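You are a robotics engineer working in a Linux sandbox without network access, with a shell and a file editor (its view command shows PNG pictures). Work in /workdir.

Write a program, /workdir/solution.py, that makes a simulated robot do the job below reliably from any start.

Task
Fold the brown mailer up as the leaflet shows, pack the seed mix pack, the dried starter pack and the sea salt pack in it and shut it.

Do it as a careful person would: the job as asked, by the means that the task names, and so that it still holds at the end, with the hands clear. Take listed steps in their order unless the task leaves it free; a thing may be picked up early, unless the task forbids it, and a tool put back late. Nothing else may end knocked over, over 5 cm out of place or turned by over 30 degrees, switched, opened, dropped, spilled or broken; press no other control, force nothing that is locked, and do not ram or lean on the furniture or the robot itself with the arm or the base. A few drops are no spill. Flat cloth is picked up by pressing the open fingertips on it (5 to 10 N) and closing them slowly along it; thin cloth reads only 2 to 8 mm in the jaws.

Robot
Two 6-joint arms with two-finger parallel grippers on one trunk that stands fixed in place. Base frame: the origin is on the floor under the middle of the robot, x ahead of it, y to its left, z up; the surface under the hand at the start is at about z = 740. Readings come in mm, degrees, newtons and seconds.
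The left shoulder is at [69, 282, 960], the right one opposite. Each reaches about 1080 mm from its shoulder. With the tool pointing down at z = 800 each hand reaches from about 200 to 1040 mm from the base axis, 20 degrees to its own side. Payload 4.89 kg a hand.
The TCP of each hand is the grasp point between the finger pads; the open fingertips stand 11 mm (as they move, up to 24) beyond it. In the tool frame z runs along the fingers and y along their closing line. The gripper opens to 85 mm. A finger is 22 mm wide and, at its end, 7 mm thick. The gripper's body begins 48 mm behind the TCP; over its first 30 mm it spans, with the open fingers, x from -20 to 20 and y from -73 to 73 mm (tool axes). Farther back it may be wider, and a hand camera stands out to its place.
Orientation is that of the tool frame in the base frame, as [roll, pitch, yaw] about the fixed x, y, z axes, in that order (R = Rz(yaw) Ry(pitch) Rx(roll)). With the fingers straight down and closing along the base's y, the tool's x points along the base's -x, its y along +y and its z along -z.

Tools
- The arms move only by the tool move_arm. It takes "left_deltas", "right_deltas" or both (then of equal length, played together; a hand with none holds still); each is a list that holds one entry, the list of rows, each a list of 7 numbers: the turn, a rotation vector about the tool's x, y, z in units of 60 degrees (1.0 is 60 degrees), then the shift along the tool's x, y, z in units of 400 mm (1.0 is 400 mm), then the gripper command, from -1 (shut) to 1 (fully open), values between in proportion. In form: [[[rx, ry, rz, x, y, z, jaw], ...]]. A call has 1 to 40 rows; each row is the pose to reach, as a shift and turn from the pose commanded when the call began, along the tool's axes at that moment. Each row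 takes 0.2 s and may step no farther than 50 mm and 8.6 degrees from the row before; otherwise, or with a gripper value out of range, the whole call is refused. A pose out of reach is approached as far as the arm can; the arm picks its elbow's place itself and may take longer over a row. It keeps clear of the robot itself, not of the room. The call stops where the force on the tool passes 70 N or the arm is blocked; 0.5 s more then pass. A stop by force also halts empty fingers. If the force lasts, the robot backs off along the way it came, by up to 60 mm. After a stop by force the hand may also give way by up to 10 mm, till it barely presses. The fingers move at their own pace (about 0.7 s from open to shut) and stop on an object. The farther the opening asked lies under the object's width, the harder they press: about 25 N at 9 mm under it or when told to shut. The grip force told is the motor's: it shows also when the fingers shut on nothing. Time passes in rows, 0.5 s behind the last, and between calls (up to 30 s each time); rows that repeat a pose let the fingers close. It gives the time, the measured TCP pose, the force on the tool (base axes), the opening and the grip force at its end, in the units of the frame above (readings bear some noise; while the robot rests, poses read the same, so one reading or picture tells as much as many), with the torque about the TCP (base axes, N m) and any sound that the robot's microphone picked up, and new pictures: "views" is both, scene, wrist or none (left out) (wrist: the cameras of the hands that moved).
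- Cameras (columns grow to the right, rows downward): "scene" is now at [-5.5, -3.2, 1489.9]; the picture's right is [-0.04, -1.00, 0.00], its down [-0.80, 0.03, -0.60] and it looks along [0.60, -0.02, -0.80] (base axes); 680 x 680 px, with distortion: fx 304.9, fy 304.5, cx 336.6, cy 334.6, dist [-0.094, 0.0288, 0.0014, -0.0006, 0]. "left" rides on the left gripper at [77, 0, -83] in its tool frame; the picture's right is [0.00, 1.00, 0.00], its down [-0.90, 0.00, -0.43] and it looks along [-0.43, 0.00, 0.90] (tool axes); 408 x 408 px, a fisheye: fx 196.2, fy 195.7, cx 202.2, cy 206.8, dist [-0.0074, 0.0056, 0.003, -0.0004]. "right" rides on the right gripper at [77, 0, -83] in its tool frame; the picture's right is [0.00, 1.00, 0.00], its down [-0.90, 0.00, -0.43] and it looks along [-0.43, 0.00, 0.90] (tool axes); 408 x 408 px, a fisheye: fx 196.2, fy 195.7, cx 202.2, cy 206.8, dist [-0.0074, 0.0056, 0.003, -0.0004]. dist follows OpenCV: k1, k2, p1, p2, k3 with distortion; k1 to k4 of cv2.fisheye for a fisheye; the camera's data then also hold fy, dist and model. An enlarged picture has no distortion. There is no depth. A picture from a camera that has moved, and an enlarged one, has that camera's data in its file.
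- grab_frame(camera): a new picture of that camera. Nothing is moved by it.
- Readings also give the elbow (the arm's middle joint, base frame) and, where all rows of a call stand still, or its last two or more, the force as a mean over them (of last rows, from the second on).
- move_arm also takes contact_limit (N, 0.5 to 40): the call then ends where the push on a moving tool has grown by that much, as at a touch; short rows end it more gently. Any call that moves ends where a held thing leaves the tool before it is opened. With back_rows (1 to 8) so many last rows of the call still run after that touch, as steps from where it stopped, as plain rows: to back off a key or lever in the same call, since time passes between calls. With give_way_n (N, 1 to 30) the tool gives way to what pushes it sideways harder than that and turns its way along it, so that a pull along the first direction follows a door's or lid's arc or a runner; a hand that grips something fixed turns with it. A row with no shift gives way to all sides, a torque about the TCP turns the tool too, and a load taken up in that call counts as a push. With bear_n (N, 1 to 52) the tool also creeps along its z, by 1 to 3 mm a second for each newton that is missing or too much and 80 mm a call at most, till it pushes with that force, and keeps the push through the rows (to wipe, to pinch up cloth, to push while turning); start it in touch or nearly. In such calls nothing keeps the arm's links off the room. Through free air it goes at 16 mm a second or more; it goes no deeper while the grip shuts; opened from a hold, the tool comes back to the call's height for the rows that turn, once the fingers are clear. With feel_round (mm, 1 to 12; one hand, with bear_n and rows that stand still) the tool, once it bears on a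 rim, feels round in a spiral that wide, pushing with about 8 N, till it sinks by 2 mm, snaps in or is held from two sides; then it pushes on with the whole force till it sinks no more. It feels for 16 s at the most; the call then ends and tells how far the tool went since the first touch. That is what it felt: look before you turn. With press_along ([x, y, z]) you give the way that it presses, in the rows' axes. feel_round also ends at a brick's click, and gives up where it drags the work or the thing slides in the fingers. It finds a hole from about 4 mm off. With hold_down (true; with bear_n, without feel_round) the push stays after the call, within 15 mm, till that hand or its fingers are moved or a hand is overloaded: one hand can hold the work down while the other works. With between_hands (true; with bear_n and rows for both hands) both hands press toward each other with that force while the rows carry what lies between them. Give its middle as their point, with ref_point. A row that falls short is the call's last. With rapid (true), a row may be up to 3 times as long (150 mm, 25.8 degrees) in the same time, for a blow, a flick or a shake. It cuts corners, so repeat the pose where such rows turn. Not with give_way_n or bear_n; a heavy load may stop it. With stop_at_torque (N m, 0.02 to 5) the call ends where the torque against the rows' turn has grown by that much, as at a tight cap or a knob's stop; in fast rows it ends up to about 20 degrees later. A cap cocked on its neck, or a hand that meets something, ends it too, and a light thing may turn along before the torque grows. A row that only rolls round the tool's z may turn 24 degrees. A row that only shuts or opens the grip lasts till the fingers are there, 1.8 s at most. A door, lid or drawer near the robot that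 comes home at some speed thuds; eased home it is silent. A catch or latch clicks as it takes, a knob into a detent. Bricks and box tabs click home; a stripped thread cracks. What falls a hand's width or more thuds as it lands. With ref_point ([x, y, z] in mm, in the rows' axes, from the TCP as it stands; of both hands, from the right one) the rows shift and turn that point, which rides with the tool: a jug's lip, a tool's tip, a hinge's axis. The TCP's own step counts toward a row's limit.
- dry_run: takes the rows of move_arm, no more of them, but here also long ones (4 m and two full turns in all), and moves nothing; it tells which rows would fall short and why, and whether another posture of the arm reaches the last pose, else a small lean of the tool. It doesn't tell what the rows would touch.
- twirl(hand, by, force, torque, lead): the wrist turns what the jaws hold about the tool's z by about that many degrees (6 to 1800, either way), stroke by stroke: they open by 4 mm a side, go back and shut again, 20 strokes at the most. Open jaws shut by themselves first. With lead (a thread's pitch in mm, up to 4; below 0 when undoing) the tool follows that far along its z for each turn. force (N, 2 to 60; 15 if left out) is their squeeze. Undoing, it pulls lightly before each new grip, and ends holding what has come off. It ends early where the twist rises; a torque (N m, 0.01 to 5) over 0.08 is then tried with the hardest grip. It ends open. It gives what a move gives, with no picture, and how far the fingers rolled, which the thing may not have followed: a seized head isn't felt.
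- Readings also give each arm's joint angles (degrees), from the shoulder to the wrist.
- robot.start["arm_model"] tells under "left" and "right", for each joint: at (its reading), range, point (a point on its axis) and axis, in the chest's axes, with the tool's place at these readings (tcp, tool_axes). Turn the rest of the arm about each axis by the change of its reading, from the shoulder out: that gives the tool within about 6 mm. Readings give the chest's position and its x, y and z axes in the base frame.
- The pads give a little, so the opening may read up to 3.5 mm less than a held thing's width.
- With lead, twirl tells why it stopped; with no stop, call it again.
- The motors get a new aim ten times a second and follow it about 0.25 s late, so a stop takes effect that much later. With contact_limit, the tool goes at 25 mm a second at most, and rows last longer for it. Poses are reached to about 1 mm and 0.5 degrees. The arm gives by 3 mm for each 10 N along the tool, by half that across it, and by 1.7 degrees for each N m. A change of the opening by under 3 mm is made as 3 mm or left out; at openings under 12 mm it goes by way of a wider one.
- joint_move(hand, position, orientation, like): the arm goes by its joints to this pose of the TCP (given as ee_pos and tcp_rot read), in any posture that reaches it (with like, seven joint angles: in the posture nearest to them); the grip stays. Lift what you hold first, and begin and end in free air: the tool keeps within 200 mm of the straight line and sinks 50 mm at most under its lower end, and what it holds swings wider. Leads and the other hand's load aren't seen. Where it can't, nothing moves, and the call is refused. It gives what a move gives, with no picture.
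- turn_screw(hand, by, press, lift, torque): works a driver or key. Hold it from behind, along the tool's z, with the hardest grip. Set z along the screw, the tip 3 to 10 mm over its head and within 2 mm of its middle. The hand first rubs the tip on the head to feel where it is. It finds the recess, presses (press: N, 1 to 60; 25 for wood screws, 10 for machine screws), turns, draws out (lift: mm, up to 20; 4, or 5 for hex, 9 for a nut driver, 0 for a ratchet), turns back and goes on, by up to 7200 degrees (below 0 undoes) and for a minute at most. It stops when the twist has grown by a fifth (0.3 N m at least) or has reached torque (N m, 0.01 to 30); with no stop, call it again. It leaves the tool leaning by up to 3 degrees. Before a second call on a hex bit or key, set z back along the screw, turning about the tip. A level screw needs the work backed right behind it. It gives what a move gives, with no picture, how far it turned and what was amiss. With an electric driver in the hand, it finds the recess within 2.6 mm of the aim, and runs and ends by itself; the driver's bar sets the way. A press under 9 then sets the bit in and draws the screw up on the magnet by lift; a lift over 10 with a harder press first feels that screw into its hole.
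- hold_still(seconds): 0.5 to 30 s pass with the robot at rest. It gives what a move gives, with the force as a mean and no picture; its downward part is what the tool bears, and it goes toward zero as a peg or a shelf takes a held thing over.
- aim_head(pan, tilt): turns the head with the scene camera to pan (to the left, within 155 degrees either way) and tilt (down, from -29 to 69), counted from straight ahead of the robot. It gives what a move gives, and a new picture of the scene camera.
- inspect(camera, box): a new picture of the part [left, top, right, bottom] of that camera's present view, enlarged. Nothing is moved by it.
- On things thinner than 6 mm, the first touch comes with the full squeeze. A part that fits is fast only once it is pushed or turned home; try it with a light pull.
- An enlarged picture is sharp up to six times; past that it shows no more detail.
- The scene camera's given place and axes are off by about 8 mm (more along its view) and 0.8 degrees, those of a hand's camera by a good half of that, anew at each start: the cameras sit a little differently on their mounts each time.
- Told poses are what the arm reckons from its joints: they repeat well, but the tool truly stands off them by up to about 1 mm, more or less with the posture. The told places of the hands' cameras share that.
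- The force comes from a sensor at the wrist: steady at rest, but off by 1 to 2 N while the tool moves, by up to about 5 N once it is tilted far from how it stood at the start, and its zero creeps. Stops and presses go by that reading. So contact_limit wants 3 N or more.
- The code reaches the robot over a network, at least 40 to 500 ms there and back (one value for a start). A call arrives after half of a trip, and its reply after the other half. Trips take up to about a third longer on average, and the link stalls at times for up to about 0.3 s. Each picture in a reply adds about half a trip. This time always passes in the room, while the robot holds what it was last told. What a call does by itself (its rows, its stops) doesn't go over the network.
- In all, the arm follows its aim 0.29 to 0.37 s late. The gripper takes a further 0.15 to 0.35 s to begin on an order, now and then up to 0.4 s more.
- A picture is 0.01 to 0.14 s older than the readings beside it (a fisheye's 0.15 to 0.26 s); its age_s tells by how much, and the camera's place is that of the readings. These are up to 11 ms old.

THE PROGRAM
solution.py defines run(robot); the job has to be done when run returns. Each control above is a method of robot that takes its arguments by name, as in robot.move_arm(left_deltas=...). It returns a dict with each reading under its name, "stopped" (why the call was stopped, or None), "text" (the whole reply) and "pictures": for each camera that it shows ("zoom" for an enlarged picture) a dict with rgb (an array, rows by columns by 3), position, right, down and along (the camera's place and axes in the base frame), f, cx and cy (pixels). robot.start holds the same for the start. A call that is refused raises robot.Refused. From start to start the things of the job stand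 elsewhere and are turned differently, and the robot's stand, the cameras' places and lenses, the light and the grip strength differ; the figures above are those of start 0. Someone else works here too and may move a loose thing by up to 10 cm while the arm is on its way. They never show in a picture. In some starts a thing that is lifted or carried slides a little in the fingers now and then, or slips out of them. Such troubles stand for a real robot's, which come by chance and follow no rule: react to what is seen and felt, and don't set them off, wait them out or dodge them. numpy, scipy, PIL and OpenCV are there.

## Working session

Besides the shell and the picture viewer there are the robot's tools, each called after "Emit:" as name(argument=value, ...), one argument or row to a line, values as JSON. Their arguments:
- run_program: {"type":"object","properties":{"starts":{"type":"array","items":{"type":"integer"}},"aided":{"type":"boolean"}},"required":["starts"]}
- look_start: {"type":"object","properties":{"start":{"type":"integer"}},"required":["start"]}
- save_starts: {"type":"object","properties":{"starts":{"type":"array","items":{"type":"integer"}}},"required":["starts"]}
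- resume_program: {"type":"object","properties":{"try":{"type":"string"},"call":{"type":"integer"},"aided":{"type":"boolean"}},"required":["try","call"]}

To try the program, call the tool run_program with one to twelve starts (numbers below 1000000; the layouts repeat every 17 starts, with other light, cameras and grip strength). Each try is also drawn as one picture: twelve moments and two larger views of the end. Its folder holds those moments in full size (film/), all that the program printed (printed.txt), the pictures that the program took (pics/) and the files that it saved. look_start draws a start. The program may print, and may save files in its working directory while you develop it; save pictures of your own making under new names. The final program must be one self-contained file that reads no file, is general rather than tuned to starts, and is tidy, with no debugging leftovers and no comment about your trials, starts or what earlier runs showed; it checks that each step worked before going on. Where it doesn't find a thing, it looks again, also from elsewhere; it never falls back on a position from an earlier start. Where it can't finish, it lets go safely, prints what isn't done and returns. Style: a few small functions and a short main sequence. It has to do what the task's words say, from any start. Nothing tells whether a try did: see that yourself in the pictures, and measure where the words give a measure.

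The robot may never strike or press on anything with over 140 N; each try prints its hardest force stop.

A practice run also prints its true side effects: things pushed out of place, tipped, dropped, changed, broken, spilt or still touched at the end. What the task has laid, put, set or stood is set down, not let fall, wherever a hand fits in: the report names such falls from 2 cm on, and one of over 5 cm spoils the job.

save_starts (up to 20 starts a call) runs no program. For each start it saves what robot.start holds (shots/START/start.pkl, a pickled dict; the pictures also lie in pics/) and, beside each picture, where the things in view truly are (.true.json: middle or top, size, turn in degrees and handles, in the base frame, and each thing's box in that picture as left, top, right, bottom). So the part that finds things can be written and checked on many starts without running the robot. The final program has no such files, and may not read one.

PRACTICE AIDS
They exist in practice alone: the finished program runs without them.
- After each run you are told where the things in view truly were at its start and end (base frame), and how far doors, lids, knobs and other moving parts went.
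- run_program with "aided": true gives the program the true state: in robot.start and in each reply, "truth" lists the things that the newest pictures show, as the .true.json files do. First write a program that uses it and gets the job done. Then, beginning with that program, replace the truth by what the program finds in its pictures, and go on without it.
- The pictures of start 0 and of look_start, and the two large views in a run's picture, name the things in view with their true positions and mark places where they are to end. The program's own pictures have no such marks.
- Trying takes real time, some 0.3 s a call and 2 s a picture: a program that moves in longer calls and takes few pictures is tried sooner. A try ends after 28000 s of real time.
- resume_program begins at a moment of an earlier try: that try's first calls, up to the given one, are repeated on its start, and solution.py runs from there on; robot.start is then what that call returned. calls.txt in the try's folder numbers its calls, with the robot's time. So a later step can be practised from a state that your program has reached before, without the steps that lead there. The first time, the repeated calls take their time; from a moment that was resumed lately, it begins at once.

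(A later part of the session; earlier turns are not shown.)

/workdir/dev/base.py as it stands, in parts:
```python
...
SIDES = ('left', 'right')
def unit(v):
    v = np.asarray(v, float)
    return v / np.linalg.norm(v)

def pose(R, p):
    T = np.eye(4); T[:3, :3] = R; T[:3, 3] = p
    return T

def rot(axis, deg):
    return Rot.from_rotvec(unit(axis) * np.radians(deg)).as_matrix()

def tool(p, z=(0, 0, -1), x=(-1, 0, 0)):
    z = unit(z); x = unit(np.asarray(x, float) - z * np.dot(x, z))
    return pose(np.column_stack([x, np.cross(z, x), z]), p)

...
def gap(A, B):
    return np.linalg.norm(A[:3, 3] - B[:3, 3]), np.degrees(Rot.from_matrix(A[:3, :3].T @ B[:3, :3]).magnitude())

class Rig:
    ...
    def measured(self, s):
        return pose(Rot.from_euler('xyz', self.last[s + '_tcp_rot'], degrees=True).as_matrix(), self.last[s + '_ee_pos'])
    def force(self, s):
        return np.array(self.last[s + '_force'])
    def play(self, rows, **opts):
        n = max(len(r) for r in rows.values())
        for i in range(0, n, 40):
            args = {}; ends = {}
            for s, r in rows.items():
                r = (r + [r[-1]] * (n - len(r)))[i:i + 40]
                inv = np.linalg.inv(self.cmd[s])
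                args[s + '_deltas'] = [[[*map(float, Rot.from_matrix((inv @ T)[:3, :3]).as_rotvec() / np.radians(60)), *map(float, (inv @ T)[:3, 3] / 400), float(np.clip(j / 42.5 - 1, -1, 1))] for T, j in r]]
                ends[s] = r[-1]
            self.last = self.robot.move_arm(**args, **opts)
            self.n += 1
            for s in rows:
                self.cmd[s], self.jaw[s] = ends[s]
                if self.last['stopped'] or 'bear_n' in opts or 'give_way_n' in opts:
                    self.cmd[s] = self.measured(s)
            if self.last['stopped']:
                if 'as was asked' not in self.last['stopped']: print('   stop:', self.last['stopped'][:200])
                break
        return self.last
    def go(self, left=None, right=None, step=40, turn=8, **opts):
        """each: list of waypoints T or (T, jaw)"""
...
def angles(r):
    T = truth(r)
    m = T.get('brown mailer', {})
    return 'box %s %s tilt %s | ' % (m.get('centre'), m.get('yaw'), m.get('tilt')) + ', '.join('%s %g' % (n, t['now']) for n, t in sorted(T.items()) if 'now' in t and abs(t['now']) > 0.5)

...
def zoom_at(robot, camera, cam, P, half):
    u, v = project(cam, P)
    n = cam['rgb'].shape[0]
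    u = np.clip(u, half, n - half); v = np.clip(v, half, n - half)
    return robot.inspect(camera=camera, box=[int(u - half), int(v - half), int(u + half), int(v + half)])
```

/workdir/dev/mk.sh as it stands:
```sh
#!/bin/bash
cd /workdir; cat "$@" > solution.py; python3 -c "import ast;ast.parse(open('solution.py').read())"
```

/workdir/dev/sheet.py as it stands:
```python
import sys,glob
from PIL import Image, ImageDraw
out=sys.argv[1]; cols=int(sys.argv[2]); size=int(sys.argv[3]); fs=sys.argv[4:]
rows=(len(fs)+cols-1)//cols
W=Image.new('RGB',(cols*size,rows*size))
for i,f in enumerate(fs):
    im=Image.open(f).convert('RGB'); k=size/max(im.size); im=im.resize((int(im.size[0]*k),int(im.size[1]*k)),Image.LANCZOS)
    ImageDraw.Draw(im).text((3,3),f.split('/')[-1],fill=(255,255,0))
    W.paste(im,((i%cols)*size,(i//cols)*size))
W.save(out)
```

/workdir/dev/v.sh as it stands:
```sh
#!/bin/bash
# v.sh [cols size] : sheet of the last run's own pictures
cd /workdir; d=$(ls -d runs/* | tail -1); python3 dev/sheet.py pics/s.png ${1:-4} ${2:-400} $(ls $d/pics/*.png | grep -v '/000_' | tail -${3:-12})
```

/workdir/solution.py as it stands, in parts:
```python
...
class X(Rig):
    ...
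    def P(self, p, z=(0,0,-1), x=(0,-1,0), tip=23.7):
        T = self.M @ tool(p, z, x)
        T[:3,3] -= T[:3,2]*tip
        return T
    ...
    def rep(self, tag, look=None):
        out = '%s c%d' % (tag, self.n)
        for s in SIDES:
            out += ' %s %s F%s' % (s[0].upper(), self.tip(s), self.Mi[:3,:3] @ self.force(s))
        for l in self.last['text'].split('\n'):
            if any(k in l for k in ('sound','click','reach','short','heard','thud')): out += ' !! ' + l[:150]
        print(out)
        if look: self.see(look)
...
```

```bash
cd /workdir; cat > dev/x.py <<'EOF'
UP = np.array([0., 0., 1.]); NEAR = (0, -1, 0)
def sc(a): return np.sin(np.radians(a)), np.cos(np.radians(a))
def lean(a, psi):
    s,c = sc(a); sp,cp = sc(psi)
    return np.array([s*cp, s*sp, c])
def reach(w): return np.sqrt(57.15**2 - (w/2-5.3)**2) - 33.2
def hand(s): return 'right' if s > 0 else 'left'
class X(Rig):
    def frame(self, M):
        self.M = M; self.Mi = np.linalg.inv(M)
    def at(self, c, d=UP, x=NEAR, off=(0,0), w=0):
        T = self.M @ tool(c, -np.asarray(d,float), x)
        T[:3,3] -= T[:3,:3] @ [*off, reach(w)]
        return T, w
    def tip(self, s):
        return (self.Mi @ self.measured(s) @ [0,0,reach(self.last[s+'_width']),1])[:3]
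    def rep(self, tag, look=None, only=None):
        out = '%s c%d' % (tag, self.n)
        for s in ([only] if only else SIDES):
            out += ' %s %s F%s' % (s[0].upper(), self.tip(s), self.Mi[:3,:3] @ self.force(s))
        print(out)
        if look: self.see(look)
    def see(self, cam='scene', p=(0,20,60), half=75):
        self.n += 1
        if cam == 'scene':
            r = zoom_at(self.robot, 'scene', self.scene, (self.M @ [*p,1])[:3], half)
        else:
            r = self.robot.grab_frame(camera=cam)
        print('    ', angles(r))
        return r
    def still(self, t=0.5):
        self.last = self.robot.hold_still(seconds=t); self.n += 1
    def way(self, s, d):
        return [float(v) for v in self.cmd[s][:3,:3].T @ self.M[:3,:3] @ unit(d)]
    def shifted(self, P, d):
        T = P[0].copy(); T[:3,3] += self.M[:3,:3] @ np.asarray(d,float); return T, P[1]
    def mv(self, s, way, **k):
        return self.go(**{s: way}, **k)
    def here(self, s): return self.cmd[s], self.jaw[s]
def pin(g, s, P, n=25):
    """P: pose with the tips at the table"""
    g.mv(s, g.shifted(P, (0,0,9)))
    g.mv(s, g.shifted(P, (0,0,-3)), contact_limit=3, step=3)
    g.mv(s, [g.here(s)]*4, bear_n=n, hold_down=True, press_along=g.way(s,(0,0,-1)))
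def find_edge(g, s, P, inward):
    """P: pose with the finger's face at the nominal edge, tip on the table"""
    inward = unit(inward)
    g.mv(s, g.shifted(P,-7*inward+[0,0,6]))
    g.mv(s, g.shifted(P,-7*inward+[0,0,-4]), contact_limit=3, step=2)
    f0 = g.force(s)
    for k in np.arange(-2, 8, 1.4):
        g.mv(s, [g.shifted(P,k*inward+[0,0,g.cmd[s][2,3]-P[0][2,3]])]*3, step=2, bear_n=1.5)
        f = -(g.force(s)-f0) @ g.M[:3,:3] @ inward
        if f > 3: break
    d = g.Mi[:3,:3] @ (g.measured(s)[:3,3]-P[0][:3,3])
    print('   edge', round(k,1), round(f,1), d)
    return d
def pry(g, s, P, inward, length, top):
    inward = unit(inward)
    for attempt in range(3):
        d = find_edge(g, s, P, inward)
        arc = lambda e: g.shifted(P, d + length*(1-sc(e)[1])*inward + length*sc(e)[0]*UP)
        g.mv(s, [arc(0)]*3+[arc(e) for e in (1,2,4,7,*range(10,top+1,5))], step=3, bear_n=6, press_along=g.way(s,inward+[0,0,-0.2]))
        f = -g.force(s) @ g.M[:3,:3] @ inward
        e = g.Mi[:3,:3] @ (g.measured(s)[:3,3]-arc(top)[0][:3,3])
        print('   pry', round(f,1), e)
        g.mv(s, g.shifted(g.here(s), -(length*(1-sc(top)[1])+12)*inward))
        if f > 2 and e @ inward < 8: return True
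EOF
python3 - <<'EOF'
import re
s=open('/workdir/dev/base.py').read()
s=s.replace("""            self.n += 1
            for s in rows:""","""            self.n += 1
            for l in self.last['text'].split('\\n'):
                if any(k in l for k in ('sound','click','reach','short','heard','thud','crack')): print('   !! c%d' % self.n, l[:200])
            for s in rows:""")
s=s.replace("""    return 'box %s %s tilt %s | ' % (m.get('centre'), m.get('yaw'), m.get('tilt')) + ', '.join('%s %g' % (n, t['now']) for n, t in sorted(T.items()) if 'now' in t and abs(t['now']) > 0.5)""",
"""    return 'box %s %s %s | ' % (m.get('centre'), m.get('yaw'), m.get('tilt')) + ' '.join('%s=%.0f' % (''.join(w[0] for w in n.split()).upper(), t['now']) for n, t in sorted(T.items()) if 'now' in t)""")
open('/workdir/dev/base.py','w').write(s)
EOF
cat > dev/steps.py <<'EOF'
def back_wall(g):
    at = g.at
    g.go(left=at((-30,205,60)), right=at((175,210,60)))
    pin(g, 'left', at((-30,205,0)), 25)
    pry(g, 'right', at((158,210,0), off=(0,7.25)), (-1,0,0), 61, 50); g.rep('pry','scene')
    H = lambda z: at((30,-38,z), lean(42,-90), off=(11,0), w=85)
    W = lambda c, L: at(c, lean(L,0), (-1,0,1), (11,0))
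    g.mv('left', at((-30,205,40)))
    g.go(left=H(50), right=W((180,205,60),45))
    pin(g, 'left', H(0), 30)
    g.mv('right', [W((170,205,18),45), W((146,205,18),45)], step=12); g.rep('in', 'scene')
    g.mv('right', [W((135,202,27),60), W((105,185,34),68), W((88,165,35),68)], step=8); g.rep('lid', 'scene')
    def wall(a, r, L, psi):
        s,c = sc(a); s2,c2 = sc(min(a,90))
        return at((85, 64+r*c+1.4*s, 1.4+r*s-1.4*c), lean(L,psi), (0,-s2,c2), (11,0))
    g.mv('right', [wall(30,90,66,10), wall(45,68,63,22)], step=8); g.rep('45', 'scene')
    g.mv('right', [wall(60,58,60,30), wall(75,58,55,35), wall(90,58,50,35)], step=8); g.rep('90', 'scene')
    g.mv('right', [wall(a,58,50,35) for a in (100,110,120,130,140)], step=8); g.rep('140', 'scene')
    g.mv('right', [wall(a,58,50,35) for a in (120,100,80,65)], step=15); g.rep('free', 'scene')
EOF
cat > dev/e.py <<'EOF'
def run(robot):
    g = X(robot); g.frame(pose(rot((0,0,1),-88.0),[484,-55,740])); g.scene = robot.start['pictures']['scene']
    back_wall(g)
EOF
dev/mk.sh dev/base.py dev/x.py dev/steps.py dev/e.py
```

```text
(no output)
```

Emit:
run_program(
  starts=[12],
  aided=true,
)

```text
start 12: the program ran to its end; ended at 69 s after 40 calls; force stops 0; side effects: kit box is still touched; picture: runs/013_start12/film.png
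truly, at the start (base frame, mm): brown mailer middle [484.0, -55.0, 741.0], turned -88.0 degrees; seed mix pack middle [812.0, 157.0, 748.0], turned 155.0 degrees; brown mailer inside top [488.0, -55.0, 743.0], turned -88.0 degrees; dried starter pack middle [470.0, 280.0, 748.0], turned 48.0 degrees; sea salt pack middle [562.0, -411.0, 748.0], turned 30.0 degrees; brown mailer right back ear middle [587.0, -186.0, 741.0], turned to 0.0 degrees (shut 90.0, open 0.0); brown mailer right inner wall middle [492.0, -276.0, 741.0], turned to 0.0 degrees (shut 90.0, open 0.0); brown mailer right wall top middle [490.0, -238.0, 741.0], turned to 0.0 degrees (shut 90.0, open 0.0); brown mailer right lid wing middle [686.0, -172.0, 741.0], turned to 0.0 degrees (shut 90.0, open 0.0); brown mailer right outer wall middle [489.0, -199.0, 741.0], turned to 0.0 degrees (shut 90.0, open 0.0); brown mailer left inner wall middle [477.0, 166.0, 741.0], turned to 0.0 degrees (shut 90.0, open 0.0); brown mailer left back ear middle [578.0, 82.0, 741.0], turned to 0.0 degrees (shut 90.0, open 0.0); brown mailer left wall top middle [479.0, 128.0, 741.0], turned to 0.0 degrees (shut 90.0, open 0.0); brown mailer left outer wall middle [480.0, 89.0, 741.0], turned to 0.0 degrees (shut 90.0, open 0.0); brown mailer left lid wing middle [678.0, 75.0, 741.0], turned to 0.0 degrees (shut 90.0, open 0.0); brown mailer right front ear middle [391.0, -192.0, 741.0], turned to 0.0 degrees (shut 90.0, open 0.0)
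truly, at the end (base frame, mm): brown mailer middle [485.0, -55.0, 741.0], turned -88.0 degrees; seed mix pack middle [812.0, 157.0, 748.0], turned 155.0 degrees; brown mailer inside top [489.0, -55.0, 743.0], turned -88.0 degrees; dried starter pack middle [470.0, 280.0, 748.0], turned 48.0 degrees; sea salt pack middle [562.0, -411.0, 748.0], turned 30.0 degrees; brown mailer right back ear middle [588.0, -186.0, 742.0], turned to 0.0 degrees (shut 90.0, open 0.0); brown mailer front wall middle [386.0, -59.0, 742.0], turned to 0.0 degrees (shut 90.0, open 0.0); brown mailer right lid wing middle [687.0, -160.0, 764.0], turned to 56.9 degrees (shut 90.0, open 0.0); brown mailer back wall middle [585.0, -52.0, 741.0], turned to -0.0 degrees (shut 90.0, open 0.0); brown mailer right outer wall middle [490.0, -199.0, 742.0], turned to 0.0 degrees (shut 90.0, open 0.0); brown mailer right front ear middle [391.0, -192.0, 742.0], turned to 0.0 degrees (shut 90.0, open 0.0); brown mailer lid middle [682.0, -49.0, 742.0], turned to 0.0 degrees (shut 90.0, open 0.0); brown mailer right wall top middle [491.0, -238.0, 742.0], turned to -0.0 degrees (shut 90.0, open 0.0); brown mailer right inner wall middle [493.0, -276.0, 742.0], turned to -0.0 degrees (shut 90.0, open 0.0); brown mailer left front ear middle [382.0, 75.0, 742.0], turned to 0.0 degrees (shut 90.0, open 0.0); brown mailer left outer wall middle [480.0, 89.0, 742.0], turned to 0.0 degrees (shut 90.0, open 0.0)
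truly, parts that move: brown mailer right back ear turns from 90 (shut) to 0 (open) degrees: 0 at the start, 0 to 0 on the way, 0 at the end; brown mailer right inner wall turns from 90 (shut) to 0 (open) degrees: 0 at the start, 0 to 0 on the way, -0 at the end; brown mailer right wall top turns from 90 (shut) to 0 (open) degrees: 0 at the start, 0 to 0 on the way, -0 at the end; brown mailer right lid wing turns from 90 (shut) to 0 (open) degrees: 0 at the start, 0 to 108.2 on the way, 56.9 at the end; brown mailer right outer wall turns from 90 (shut) to 0 (open) degrees: 0 at the start, 0 to 0 on the way, 0 at the end; brown mailer left inner wall turns from 90 (shut) to 0 (open) degrees: 0 at the start, 0 to 0 on the way, 0 at the end; brown mailer left back ear turns from 90 (shut) to 0 (open) degrees: 0 at the start, 0 to 0 on the way, 0 at the end; brown mailer left wall top turns from 90 (shut) to 0 (open) degrees: 0 at the start, 0 to 0 on the way, 0 at the end
   edge 2.2 8.0 [-0.5 -0.1  0.6]
   pry 0.5 [-5.1  0.3 -0.5]
   edge -2.0 10.6 [5.6 0.1 1.8]
   pry 0.3 [-10.5  -0.3  -2.1]
   edge -2.0 7.7 [ 4.7 -0.4  1.4]
   pry 0.5 [-5.3  0.8 -0.7]
pry c22 L [-29.5 205.5   3.7] F[-4.6 -6.1 25.1] R [177.1 210.   47.8] F[0.4 0.1 0.4]
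     box [485.0, -55.0, 742.0] -88.0 0 | BW=-0 LBE=0 LLW=0 LOW=0 L=0 RBE=0 RIW=-0 RLW=23 ROW=-0 RWT=-0 TF=0
in c29 L [ 31.5 -29.7  11.2] F[-2.9 -0.4 30.7] R [154.  204.2  10.5] F[ 0.3  0.6 -1.6]
     box [485.0, -55.0, 741.0] -88.0 0 | BW=0 FW=0 LFE=0 LOW=0 L=-0 RBE=0 RFE=0 RLW=25 ROW=0 RWT=-0 TF=0
lid c31 L [ 31.6 -29.7  11.2] F[-2.8 -0.3 30.9] R [ 92.7 164.6  25.6] F[ 2.3  2.  -1.8]
     box [485.0, -55.0, 741.0] -88.0 0 | BW=1 FW=0 LFE=0 LOW=0 L=2 RBE=0 RFE=0 RLW=108 ROW=0 RWT=-0 TF=0
45 c33 L [ 31.6 -29.7  11.2] F[-2.9 -0.5 30.5] R [ 86.1 120.7  41.4] F[ 0.2  0.3 -1.8]
     box [485.0, -55.0, 741.0] -88.0 0 | BW=-0 FW=0 LFE=0 LOW=0 L=0 RBE=0 RFE=0 RIW=-0 RLW=57 ROW=0 RWT=-0
90 c35 L [ 31.6 -29.7  11.2] F[-3.2 -1.1 31.1] R [82.  74.2 56.2] F[ 0.   0.3 -1.1]
     box [485.0, -55.0, 741.0] -88.0 0 | BW=-0 FW=0 LFE=0 LOW=0 L=0 RBE=0 RFE=0 RIW=-0 RLW=57 ROW=0 RWT=-0
140 c37 L [ 31.7 -29.7  11.2] F[-2.9 -0.8 30.9] R [82.  30.1 36.1] F[ 0.   0.1 -1.2]
     box [485.0, -55.0, 741.0] -88.0 0 | BW=-0 FW=0 LFE=0 LOW=0 L=0 RBE=0 RFE=0 RIW=-0 RLW=57 ROW=0 RWT=-0
free c39 L [ 31.7 -29.7  11.2] F[-2.7  0.2 30.3] R [83.9 98.4 47.8] F[ 0.4 -0.1 -1.1]
     box [485.0, -55.0, 741.0] -88.0 0 | BW=-0 FW=0 LFE=0 LOW=0 L=0 RBE=0 RFE=0 RIW=-0 RLW=57 ROW=0 RWT=-0
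```

```bash
cd /workdir; cut -c1-420 runs/013_start12/calls.txt | sed -n 5,19p
```

```text
5 8.7 s move_arm
6 10.3 s move_arm
7 12.0 s move_arm
8 13.3 s move_arm
9 14.6 s move_arm
10 16.1 s move_arm
11 22.0 s move_arm
12 22.9 s move_arm
13 24.0 s move_arm
14 25.6 s move_arm
15 27.3 s move_arm
16 33.2 s move_arm
17 34.1 s move_arm
18 35.2 s move_arm
19 36.8 s move_arm
```

```bash
cd /workdir; python3 - <<'EOF'
s=open('dev/x.py').read()
s=s.replace("""    def here(self, s)""","""    def play(self, rows, **o):
        r = Rig.play(self, rows, **o)
        with open('log.txt','a') as f:
            for s in rows:
                T = rows[s][-1][0]; goal = (self.Mi @ T @ [0,0,reach(rows[s][-1][1]),1])[:3]
                f.write('c%d t%.1f %s n%d %s goal %s at %s w%.0f F%s Q%s rot%.1f %s\\n' % (self.n, r['clock'], s[0], len(rows[s]), ','.join('%s=%s' % (k[:4], v) for k,v in o.items() if k!='press_along'), goal, self.tip(s), r[s+'_width'], self.Mi[:3,:3] @ self.force(s), np.round(self.Mi[:3,:3] @ r[s+'_ft_torque'],2).tolist(), gap(T, self.measured(s))[1], (r['stopped'] or '')[:40]))
        return r
    def here(self, s)""")
open('dev/x.py','w').write(s)
s=open('dev/steps.py').read()
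s=s.replace("""    g.mv('right', [W((135,202,27),60), W((105,185,34),68), W((88,165,35),68)], step=8); g.rep('lid', 'scene')
""","""    g.mv('right', [W((140,205,24),55), W((138,200,60),68), W((138,190,90),75)], step=8); g.rep('up', 'scene')
    g.mv('right', [W((112,175,70),78), W((88,150,48),72)], step=8); g.rep('lid', 'scene')
""").replace("[wall(30,90,66,10), wall(45,68,63,22)]","[wall(45,68,63,22)]")
open('dev/steps.py','w').write(s)
EOF
cat > dev/l.sh <<'EOF'
#!/bin/bash
# l.sh from to : the last run's call log
cd /workdir; d=$(ls -d runs/* | tail -1); f=$(find $d -name log.txt); awk -v a=${1:-0} -v b=${2:-9999} '{n=substr($1,2)+0; if(n>=a&&n<=b)print}' $f | sed 's/  */ /g; s/\[ /[/g'
EOF
chmod +x dev/l.sh; dev/mk.sh dev/base.py dev/x.py dev/steps.py dev/e.py
```

```text
(no output)
```

Emit:
run_program(
  starts=[12],
  aided=true,
)

```text
start 12: the program ran to its end; ended at 71 s after 42 calls; force stops 0; side effects: kit box is still touched; picture: runs/014_start12/film.png
truly, at the start (base frame, mm): brown mailer middle [484.0, -55.0, 741.0], turned -88.0 degrees; seed mix pack middle [812.0, 157.0, 748.0], turned 155.0 degrees; brown mailer inside top [488.0, -55.0, 743.0], turned -88.0 degrees; dried starter pack middle [470.0, 280.0, 748.0], turned 48.0 degrees; sea salt pack middle [562.0, -411.0, 748.0], turned 30.0 degrees; brown mailer right back ear middle [587.0, -186.0, 741.0], turned to 0.0 degrees (shut 90.0, open 0.0); brown mailer right inner wall middle [492.0, -276.0, 741.0], turned to 0.0 degrees (shut 90.0, open 0.0); brown mailer right wall top middle [490.0, -238.0, 741.0], turned to 0.0 degrees (shut 90.0, open 0.0); brown mailer right lid wing middle [686.0, -172.0, 741.0], turned to 0.0 degrees (shut 90.0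, open 0.0); brown mailer right outer wall middle [489.0, -199.0, 741.0], turned to 0.0 degrees (shut 90.0, open 0.0); brown mailer left inner wall middle [477.0, 166.0, 741.0], turned to 0.0 degrees (shut 90.0, open 0.0); brown mailer left back ear middle [578.0, 82.0, 741.0], turned to 0.0 degrees (shut 90.0, open 0.0); brown mailer left wall top middle [479.0, 128.0, 741.0], turned to 0.0 degrees (shut 90.0, open 0.0); brown mailer left outer wall middle [480.0, 89.0, 741.0], turned to 0.0 degrees (shut 90.0, open 0.0); brown mailer left lid wing middle [678.0, 75.0, 741.0], turned to 0.0 degrees (shut 90.0, open 0.0); brown mailer right front ear middle [391.0, -192.0, 741.0], turned to 0.0 degrees (shut 90.0, open 0.0)
truly, at the end (base frame, mm): brown mailer middle [485.0, -55.0, 741.0], turned -88.0 degrees; seed mix pack middle [812.0, 157.0, 748.0], turned 155.0 degrees; brown mailer inside top [489.0, -55.0, 743.0], turned -88.0 degrees; dried starter pack middle [470.0, 280.0, 748.0], turned 48.0 degrees; sea salt pack middle [562.0, -411.0, 748.0], turned 30.0 degrees; brown mailer front wall middle [386.0, -59.0, 742.0], turned to 0.1 degrees (shut 90.0, open 0.0); brown mailer right back ear middle [588.0, -186.0, 742.0], turned to -0.0 degrees (shut 90.0, open 0.0); brown mailer right lid wing middle [687.0, -171.0, 751.0], turned to 20.2 degrees (shut 90.0, open 0.0); brown mailer back wall middle [585.0, -52.0, 742.0], turned to 0.0 degrees (shut 90.0, open 0.0); brown mailer right outer wall middle [490.0, -199.0, 742.0], turned to 0.0 degrees (shut 90.0, open 0.0); brown mailer right front ear middle [392.0, -193.0, 742.0], turned to 0.0 degrees (shut 90.0, open 0.0); brown mailer lid middle [682.0, -49.0, 742.0], turned to -0.0 degrees (shut 90.0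, open 0.0); brown mailer right wall top middle [491.0, -238.0, 742.0], turned to -0.0 degrees (shut 90.0, open 0.0); brown mailer right inner wall middle [493.0, -276.0, 742.0], turned to -0.0 degrees (shut 90.0, open 0.0); brown mailer left front ear middle [382.0, 75.0, 742.0], turned to 0.0 degrees (shut 90.0, open 0.0); brown mailer left outer wall middle [480.0, 88.0, 742.0], turned to 0.0 degrees (shut 90.0, open 0.0)
truly, parts that move: brown mailer right back ear turns from 90 (shut) to 0 (open) degrees: 0 at the start, 0 to 0 on the way, -0 at the end; brown mailer right inner wall turns from 90 (shut) to 0 (open) degrees: 0 at the start, 0 to 0 on the way, -0 at the end; brown mailer right wall top turns from 90 (shut) to 0 (open) degrees: 0 at the start, 0 to 0 on the way, -0 at the end; brown mailer right lid wing turns from 90 (shut) to 0 (open) degrees: 0 at the start, 0 to 24.8 on the way, 20.2 at the end; brown mailer right outer wall turns from 90 (shut) to 0 (open) degrees: 0 at the start, 0 to 0 on the way, 0 at the end; brown mailer left inner wall turns from 90 (shut) to 0 (open) degrees: 0 at the start, 0 to 0 on the way, 0 at the end; brown mailer left back ear turns from 90 (shut) to 0 (open) degrees: 0 at the start, 0 to 0 on the way, 0 at the end; brown mailer left wall top turns from 90 (shut) to 0 (open) degrees: 0 at the start, 0 to 0 on the way, 0 at the end
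   edge 2.2 8.0 [-0.5 -0.1  0.6]
   pry 0.5 [-5.1  0.3 -0.5]
   edge -2.0 10.6 [5.6 0.1 1.8]
   pry 0.3 [-13.2   0.3  -2.3]
   edge -2.0 7.8 [ 5.1 -0.5  1.4]
   pry 0.3 [-5.4  0.  -0.5]
pry c22 L [-29.6 205.6   3.7] F[-3.9 -5.3 25.3] R [176.6 209.3  47.8] F[0.4 0.2 0. ]
     box [485.0, -55.0, 742.0] -88.0 0 | BW=-0 LBE=0 LLW=0 LOW=0 L=0 RBE=0 RIW=-0 RLW=20 ROW=-0 RWT=-0 TF=0
in c29 L [ 31.  -30.   11.6] F[-2.5 -0.1 31. ] R [154.1 205.6  10.8] F[ 0.4  0.4 -1.6]
     box [485.0, -55.0, 741.0] -88.0 0 | BW=0 FW=0 LFE=0 LOW=0 L=-0 RBE=0 RFE=0 RLW=25 ROW=0 RWT=-0 TF=0
up c31 L [ 31.1 -30.   11.6] F[-2.6 -0.5 31. ] R [140.9 191.   79.3] F[-0.2  1.  -1.8]
     box [485.0, -55.0, 741.0] -88.0 0 | BW=0 FW=0 LFE=0 LOW=0 L=-0 RBE=-0 RFE=0 RIW=-0 RLW=20 ROW=0 RWT=-0
lid c33 L [ 31.1 -30.   11.6] F[-2.6 -0.4 30.8] R [ 91.7 150.8  37.9] F[-0.7  0.9 -2. ]
     box [485.0, -55.0, 741.0] -88.0 0 | BW=0 FW=0 LFE=0 LOW=0 L=-0 RBE=-0 RFE=0 RLW=20 ROW=0 RWT=-0 TF=0
45 c35 L [ 31.2 -30.   11.6] F[-2.  -0.2 31.1] R [ 86.9 121.8  41. ] F[ 0.2  0.4 -1.8]
     box [485.0, -55.0, 741.0] -88.0 0 | BW=0 FW=0 LFE=0 LOW=0 L=-0 RBE=-0 RFE=0 RIW=-0 RLW=20 ROW=0 RWT=-0
90 c37 L [ 31.2 -30.   11.6] F[-2.2 -0.2 30.3] R [82.5 75.6 56. ] F[ 0.2 -0.  -1.6]
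     box [485.0, -55.0, 741.0] -88.0 0 | BW=0 FW=0 LFE=0 LOW=0 L=-0 RBE=-0 RFE=0 RIW=-0 RLW=20 ROW=0 RWT=-0
140 c39 L [ 31.2 -30.   11.6] F[-2.5 -0.5 31. ] R [83.2 31.4 36.2] F[ 0.2  0.1 -1.2]
     box [485.0, -55.0, 741.0] -88.0 0 | BW=0 FW=0 LFE=0 LOW=0 L=-0 RBE=-0 RFE=0 RIW=-0 RLW=20 ROW=0 RWT=-0
free c41 L [ 31.3 -30.   11.6] F[-1.8 -0.3 30.8] R [84.2 99.1 47.5] F[ 0.4 -0.3 -1.5]
     box [485.0, -55.0, 741.0] -88.0 0 | BW=0 FW=0 LFE=0 LOW=0 L=-0 RBE=-0 RFE=0 RIW=-0 RLW=20 ROW=0 RWT=-0
```

```bash
cd /workdir; dev/l.sh 5 17
```

```text
c5 t8.7 r n2 goal [172.2 210. 6. ] at [172. 209.9 6.3] w0 F[0. 0. 0.3] Q[0.0, 0.0, 0.0] rot0.1 
c6 t10.3 r n5 cont=3 goal [172.2 210. -4. ] at [171.8 209.7 0.6] w0 F[0.1 0.8 2. ] Q[0.05, -0.02, 0.0] rot0.1 stopped in row 5 (right hand): the force
c7 t12.0 r n5 bear=1.5 goal [167.2 210. 0.6] at [167.6 210.1 0.7] w0 F[0.4 -0.8 1.8] Q[0.04, -0.05, -0.01] rot0.1 
c8 t13.3 r n3 bear=1.5 goal [165.8 210. 0.7] at [165.7 210.1 0.7] w0 F[1.1 0.1 1.8] Q[-0.0, -0.01, -0.01] rot0.1 
c9 t14.6 r n3 bear=1.5 goal [164.4 210. 0.7] at [165.4 209.8 0.8] w0 F[2.8 1.1 1.7] Q[0.07, 0.02, -0.03] rot0.4 
c10 t16.1 r n4 bear=1.5 goal [163. 210. 0.8] at [164.8 209.9 0.6] w0 F[8.1 -1.6 0.3] Q[-0.03, -0.12, 0.0] rot0.2 
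c11 t22.0 r n26 bear=6 goal [142.9 209.9 47.3] at [137.7 210.3 46.8] w0 F[0.5 0.3 0.1] Q[-0.04, 0.07, 0.0] rot0.4 
c12 t22.9 r n1 goal [171.5 210.3 46.8] at [172. 209.9 47.1] w0 F[-0.1 0.5 0. ] Q[-0.07, -0.02, -0.01] rot0.1 
c13 t24.0 r n2 goal [172.2 210. 6. ] at [172. 209.5 6.6] w0 F[-0.4 0.5 -0.1] Q[-0.06, -0.07, 0.01] rot0.4 
c14 t25.6 r n5 cont=3 goal [172.2 210. -4. ] at [172.6 209.6 0.9] w0 F[0.1 0.9 1.7] Q[0.02, -0.0, 0.0] rot0.4 stopped in row 5 (right hand): the force
c15 t27.3 r n5 bear=1.5 goal [167.2 210. 0.9] at [170.9 210. 1.8] w0 F[10.7 0.7 1.9] Q[-0.04, -0.1, -0.09] rot0.2 
c16 t33.2 r n26 bear=6 goal [149. 210.1 48.5] at [135.7 210.6 46.2] w0 F[0.3 -0. -0.2] Q[0.01, 0.04, -0.02] rot0.5 
c17 t34.1 r n1 goal [169.5 210.6 46.2] at [169.7 210. 46. ] w0 F[0.2 0.2 0. ] Q[-0.04, 0.01, -0.01] rot0.1 
```

```bash
cd /workdir; python3 - <<'EOF'
s=open('dev/x.py').read()
i=s.index('def pry')
s=s[:i]+'''def pry(g, s, P, inward, length, top):
    inward = unit(inward)
    for attempt in range(3):
        d = find_edge(g, s, P, inward)
        arc = lambda e: g.shifted(P, d + length*(1-sc(e)[1])*inward + length*sc(e)[0]*UP)
        push = dict(step=3, bear_n=6, press_along=g.way(s,inward+[0,0,-0.2]))
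        g.mv(s, [arc(0)]*3+[arc(e) for e in (1,2,4,7,10,15,20,25)], hold_down=True, **push)
        f = -g.force(s) @ g.M[:3,:3] @ inward
        e = g.Mi[:3,:3] @ (g.measured(s)[:3,3]-arc(25)[0][:3,3])
        print('   pry', round(f,1), e)
        ok = f > 3 and e @ inward < 6
        if ok:
            d = d + e
            g.mv(s, [arc(e) for e in range(30,top+1,5)], **push)
        g.mv(s, g.shifted(g.here(s), -(length*(1-sc(top)[1])+12)*inward))
        if ok: return True
'''
open('dev/x.py','w').write(s)
EOF
cat > dev/steps.py <<'EOF'
def back_wall(g):
    at = g.at
    g.go(left=at((-30,205,60)), right=at((175,210,60)))
    pin(g, 'left', at((-30,205,0)), 25)
    pry(g, 'right', at((158,210,0), off=(0,7.25)), (-1,0,0), 61, 45); g.rep('pry','scene')
    H = lambda z: at((30,-38,z), lean(42,-90), off=(11,0), w=85)
    def fork(a, phi, beta, s, w, bend=0, lift=0):
        R = rot((1,0,0), a); Rl = rot((1,0,0), a+bend); Rw = Rl @ rot((0,-1,0), phi)
        c = np.array([97,64,1.4+lift]) + R @ [0,71,0] + Rw @ [s,72,0]
        sb, cb = sc(beta)
        return at(c, Rw @ [cb,sb,0], Rw @ [sb,-cb,0], w=w)
    g.mv('left', at((-30,205,40)))
    g.go(left=H(50), right=at((175,207,60), lean(55,0), w=24))
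    pin(g, 'left', H(0), 30)
    g.mv('right', [at((162,207,25), lean(55,0), w=24), at((132,207,19), lean(55,0), w=24)], step=8); g.rep('in', 'scene')
    g.mv('right', [fork(0,35,0,36,5)]*5); g.rep('fork', 'scene')
    g.mv('right', [fork(10,30,8,36,5), fork(20,25,15,35,5,-3), fork(45,15,25,33,5,-8)], step=12); g.rep('45', 'scene')
    g.mv('right', [fork(60,10,28,32,5,-8), fork(75,5,30,32,5,-8), fork(90,0,30,32,5,-8)], step=12); g.rep('90', 'scene')
    g.mv('right', [fork(a,-5,32,32,5,-8) for a in (100,110,120,130,140)], step=12); g.rep('140', 'scene')
    g.mv('right', [fork(a,-5,32,32,5,-8) for a in (120,100,80)], step=25); g.rep('80', 'scene')
    P = fork(80,-5,32,32,30,-8)
    g.mv('right', [P,P,g.shifted(P,(60,0,30))]); g.rep('free', 'scene')
EOF
dev/mk.sh dev/base.py dev/x.py dev/steps.py dev/e.py
```

```text
(no output)
```

Emit:
run_program(
  starts=[12],
  aided=true,
)

```text
start 12: the program ran to its end; ended at 47 s after 32 calls; force stops 0; side effects: kit box is still touched; picture: runs/015_start12/film.png
truly, at the start (base frame, mm): brown mailer middle [484.0, -55.0, 741.0], turned -88.0 degrees; seed mix pack middle [812.0, 157.0, 748.0], turned 155.0 degrees; brown mailer inside top [488.0, -55.0, 743.0], turned -88.0 degrees; dried starter pack middle [470.0, 280.0, 748.0], turned 48.0 degrees; sea salt pack middle [562.0, -411.0, 748.0], turned 30.0 degrees; brown mailer right back ear middle [587.0, -186.0, 741.0], turned to 0.0 degrees (shut 90.0, open 0.0); brown mailer right inner wall middle [492.0, -276.0, 741.0], turned to 0.0 degrees (shut 90.0, open 0.0); brown mailer right wall top middle [490.0, -238.0, 741.0], turned to 0.0 degrees (shut 90.0, open 0.0); brown mailer right lid wing middle [686.0, -172.0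, 741.0], turned to 0.0 degrees (shut 90.0, open 0.0); brown mailer right outer wall middle [489.0, -199.0, 741.0], turned to 0.0 degrees (shut 90.0, open 0.0); brown mailer left inner wall middle [477.0, 166.0, 741.0], turned to 0.0 degrees (shut 90.0, open 0.0); brown mailer left back ear middle [578.0, 82.0, 741.0], turned to 0.0 degrees (shut 90.0, open 0.0); brown mailer left wall top middle [479.0, 128.0, 741.0], turned to 0.0 degrees (shut 90.0, open 0.0); brown mailer left outer wall middle [480.0, 89.0, 741.0], turned to 0.0 degrees (shut 90.0, open 0.0); brown mailer left lid wing middle [678.0, 75.0, 741.0], turned to 0.0 degrees (shut 90.0, open 0.0); brown mailer right front ear middle [391.0, -192.0, 741.0], turned to 0.0 degrees (shut 90.0, open 0.0)
truly, at the end (base frame, mm): brown mailer middle [485.0, -54.0, 741.0], turned -87.0 degrees; seed mix pack middle [812.0, 157.0, 748.0], turned 155.0 degrees; brown mailer inside top [489.0, -54.0, 743.0], turned -87.0 degrees; dried starter pack middle [470.0, 280.0, 748.0], turned 48.0 degrees; sea salt pack middle [562.0, -411.0, 748.0], turned 30.0 degrees; brown mailer front wall middle [385.0, -59.0, 742.0], turned to 0.0 degrees (shut 90.0, open 0.0); brown mailer right lid wing middle [620.0, -170.0, 859.0], turned to 11.6 degrees (shut 90.0, open 0.0); brown mailer right outer wall middle [492.0, -198.0, 742.0], turned to 0.0 degrees (shut 90.0, open 0.0); brown mailer right front ear middle [393.0, -192.0, 742.0], turned to 0.0 degrees (shut 90.0, open 0.0); brown mailer back wall middle [567.0, -50.0, 772.0], turned to 59.0 degrees (shut 90.0, open 0.0); brown mailer right wall top middle [494.0, -236.0, 742.0], turned to -0.0 degrees (shut 90.0, open 0.0); brown mailer right back ear middle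 [573.0, -183.0, 771.0], turned to 0.0 degrees (shut 90.0, open 0.0); brown mailer left front ear middle [380.0, 75.0, 742.0], turned to 0.0 degrees (shut 90.0, open 0.0); brown mailer left outer wall middle [477.0, 90.0, 742.0], turned to 0.0 degrees (shut 90.0, open 0.0); brown mailer right inner wall middle [496.0, -275.0, 742.0], turned to -0.0 degrees (shut 90.0, open 0.0); brown mailer lid middle [618.0, -47.0, 856.0], turned to -0.6 degrees (shut 90.0, open 0.0)
truly, parts that move: brown mailer right back ear turns from 90 (shut) to 0 (open) degrees: 0 at the start, 0 to 0 on the way, 0 at the end; brown mailer right inner wall turns from 90 (shut) to 0 (open) degrees: 0 at the start, 0 to 0 on the way, -0 at the end; brown mailer right wall top turns from 90 (shut) to 0 (open) degrees: 0 at the start, 0 to 0 on the way, -0 at the end; brown mailer right lid wing turns from 90 (shut) to 0 (open) degrees: 0 at the start, 0 to 31.9 on the way, 11.6 at the end; brown mailer right outer wall turns from 90 (shut) to 0 (open) degrees: 0 at the start, 0 to 0 on the way, 0 at the end; brown mailer left inner wall turns from 90 (shut) to 0 (open) degrees: 0 at the start, 0 to 0 on the way, 0 at the end; brown mailer left back ear turns from 90 (shut) to 0 (open) degrees: 0 at the start, 0 to 0 on the way, 0 at the end; brown mailer left wall top turns from 90 (shut) to 0 (open) degrees: 0 at the start, 0 to 0 on the way, 0 at the end
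   edge 0.8 3.0 [-0.   0.4  0.8]
   pry 4.8 [-0.4 -0.3 -0.4]
pry c12 L [-29.5 205.2   3.7] F[-4.  -6.7 25.5] R [177.9 210.3  43. ] F[0.1 0.3 0.1]
     box [485.0, -55.0, 742.0] -88.0 0 | BW=-0 LBE=0 LLW=0 LOW=0 L=0 RBE=0 RIW=-0 RLW=14 ROW=-0 RWT=-0 TF=0
in c19 L [ 30.9 -29.6  11.5] F[-1.6  2.4 31.1] R [132.1 207.9  18.2] F[ 0.5  0.8 -1.4]
     box [485.0, -55.0, 741.0] -88.0 0 | BW=0 FW=0 LFE=0 LOW=0 L=-0 RBE=0 RFE=0 RLW=19 ROW=0 RWT=-0 TF=0
fork c21 L [ 31.  -29.6  11.5] F[-2.   2.3 31.4] R [126.6 208.   21.4] F[ 0.7  2.6 -1.8]
     box [485.0, -55.0, 741.0] -88.0 0 | BW=1 FW=0 LFE=0 LOW=0 L=-0 RBE=0 RFE=0 RLW=32 ROW=0 RWT=-0 TF=0
45 c23 L [ 30.9 -29.8  11.5] F[-2.3  1.5 31.4] R [130.6 167.8 100.6] F[ 5.5  0.4 -5.5]
     box [485.0, -55.0, 742.0] -88.0 0 | BW=33 FW=0 LFE=0 LOW=0 L=6 RBE=0 RFE=0 RLW=28 ROW=0 RWT=-0 TF=0
90 c25 L [ 30.3 -29.3  11.5] F[-4.2  0.3 31.5] R [132.4  76.3 143.7] F[11.3  2.9 -1.8]
     box [485.0, -54.0, 741.0] -87.0 0 | BW=78 FW=0 LFE=0 LOW=0 L=5 RBE=0 RFE=0 RLW=16 ROW=0 RWT=-0 TF=0
140 c27 L [ 30.3 -29.4  11.4] F[-4.   0.3 31.7] R [129.7 -34.2 102.9] F[4.8 6.7 0.4]
     box [485.0, -54.0, 741.0] -87.0 0 | BW=133 FW=0 LLW=0 L=0 RBE=0 RFE=0 RIW=-0 RLW=6 ROW=0 RWT=-0 TF=-6
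80 c29 L [ 30.5 -29.4  11.5] F[-2.7  0.3 31. ] R [127.4 101.3 137.6] F[-0.3 -0.1 -5.1]
     box [485.0, -54.0, 741.0] -87.0 0 | BW=76 FW=0 LFE=0 LOW=0 L=-1 RBE=0 RFE=0 RLW=0 ROW=0 RWT=-0 TF=-1
free c31 L [ 30.5 -29.4  11.4] F[-3.9  0.8 30.6] R [188.3 101.2 168.4] F[-0.2  0.4 -1.4]
     box [485.0, -54.0, 741.0] -87.0 0 | BW=59 FW=0 LFE=0 LOW=0 L=-1 RBE=0 RFE=0 RIW=-0 RLW=12 ROW=0 RWT=-0
```

```bash
cd /workdir; cat >> dev/steps.py <<'EOF'
def front_wall(g):
    at = g.at
    H = lambda z: at((-50,32,z), lean(18,180), off=(0,0))
    def wall(a, r=56):
        s,c = sc(a)
        return at((60, -64-r*c-1.4*s, 1.4+r*s-1.4*c), lean(np.interp(a,(30,110),(30,0)),-90)+[np.interp(a,(30,110),(0,.2)),0,0], off=(-11,0))
    g.go(left=[g.shifted(g.here('left'),(0,0,30)), H(60)], right=[at((200,-50,120)), at((60,-160,40), lean(30,-90))])
    g.mv('right', [g.shifted(wall(-32),(0,-25,0)), wall(-32)])
    pin(g, 'left', H(2), 20)
    g.mv('right', [wall(a) for a in range(-30,61,10)], step=6); g.rep('60','scene')
    for top in (140,150,160,170):
        g.mv('right', [wall(a) for a in range(70,top+1,10)], step=10); g.rep(str(top),'scene')
        g.mv('right', [wall(a) for a in range(top,59,-10)], step=10); g.rep('free','scene')
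EOF
cat > dev/e.py <<'EOF'
def run(robot):
    g = X(robot); g.frame(pose(rot((0,0,1),-87.3),[485,-54.4,740])); g.scene = robot.grab_frame(camera='scene')['pictures']['scene']
    front_wall(g)
EOF
dev/mk.sh dev/base.py dev/x.py dev/steps.py dev/e.py; dev/v.sh 4 340 8
```

```text
(no output)
```

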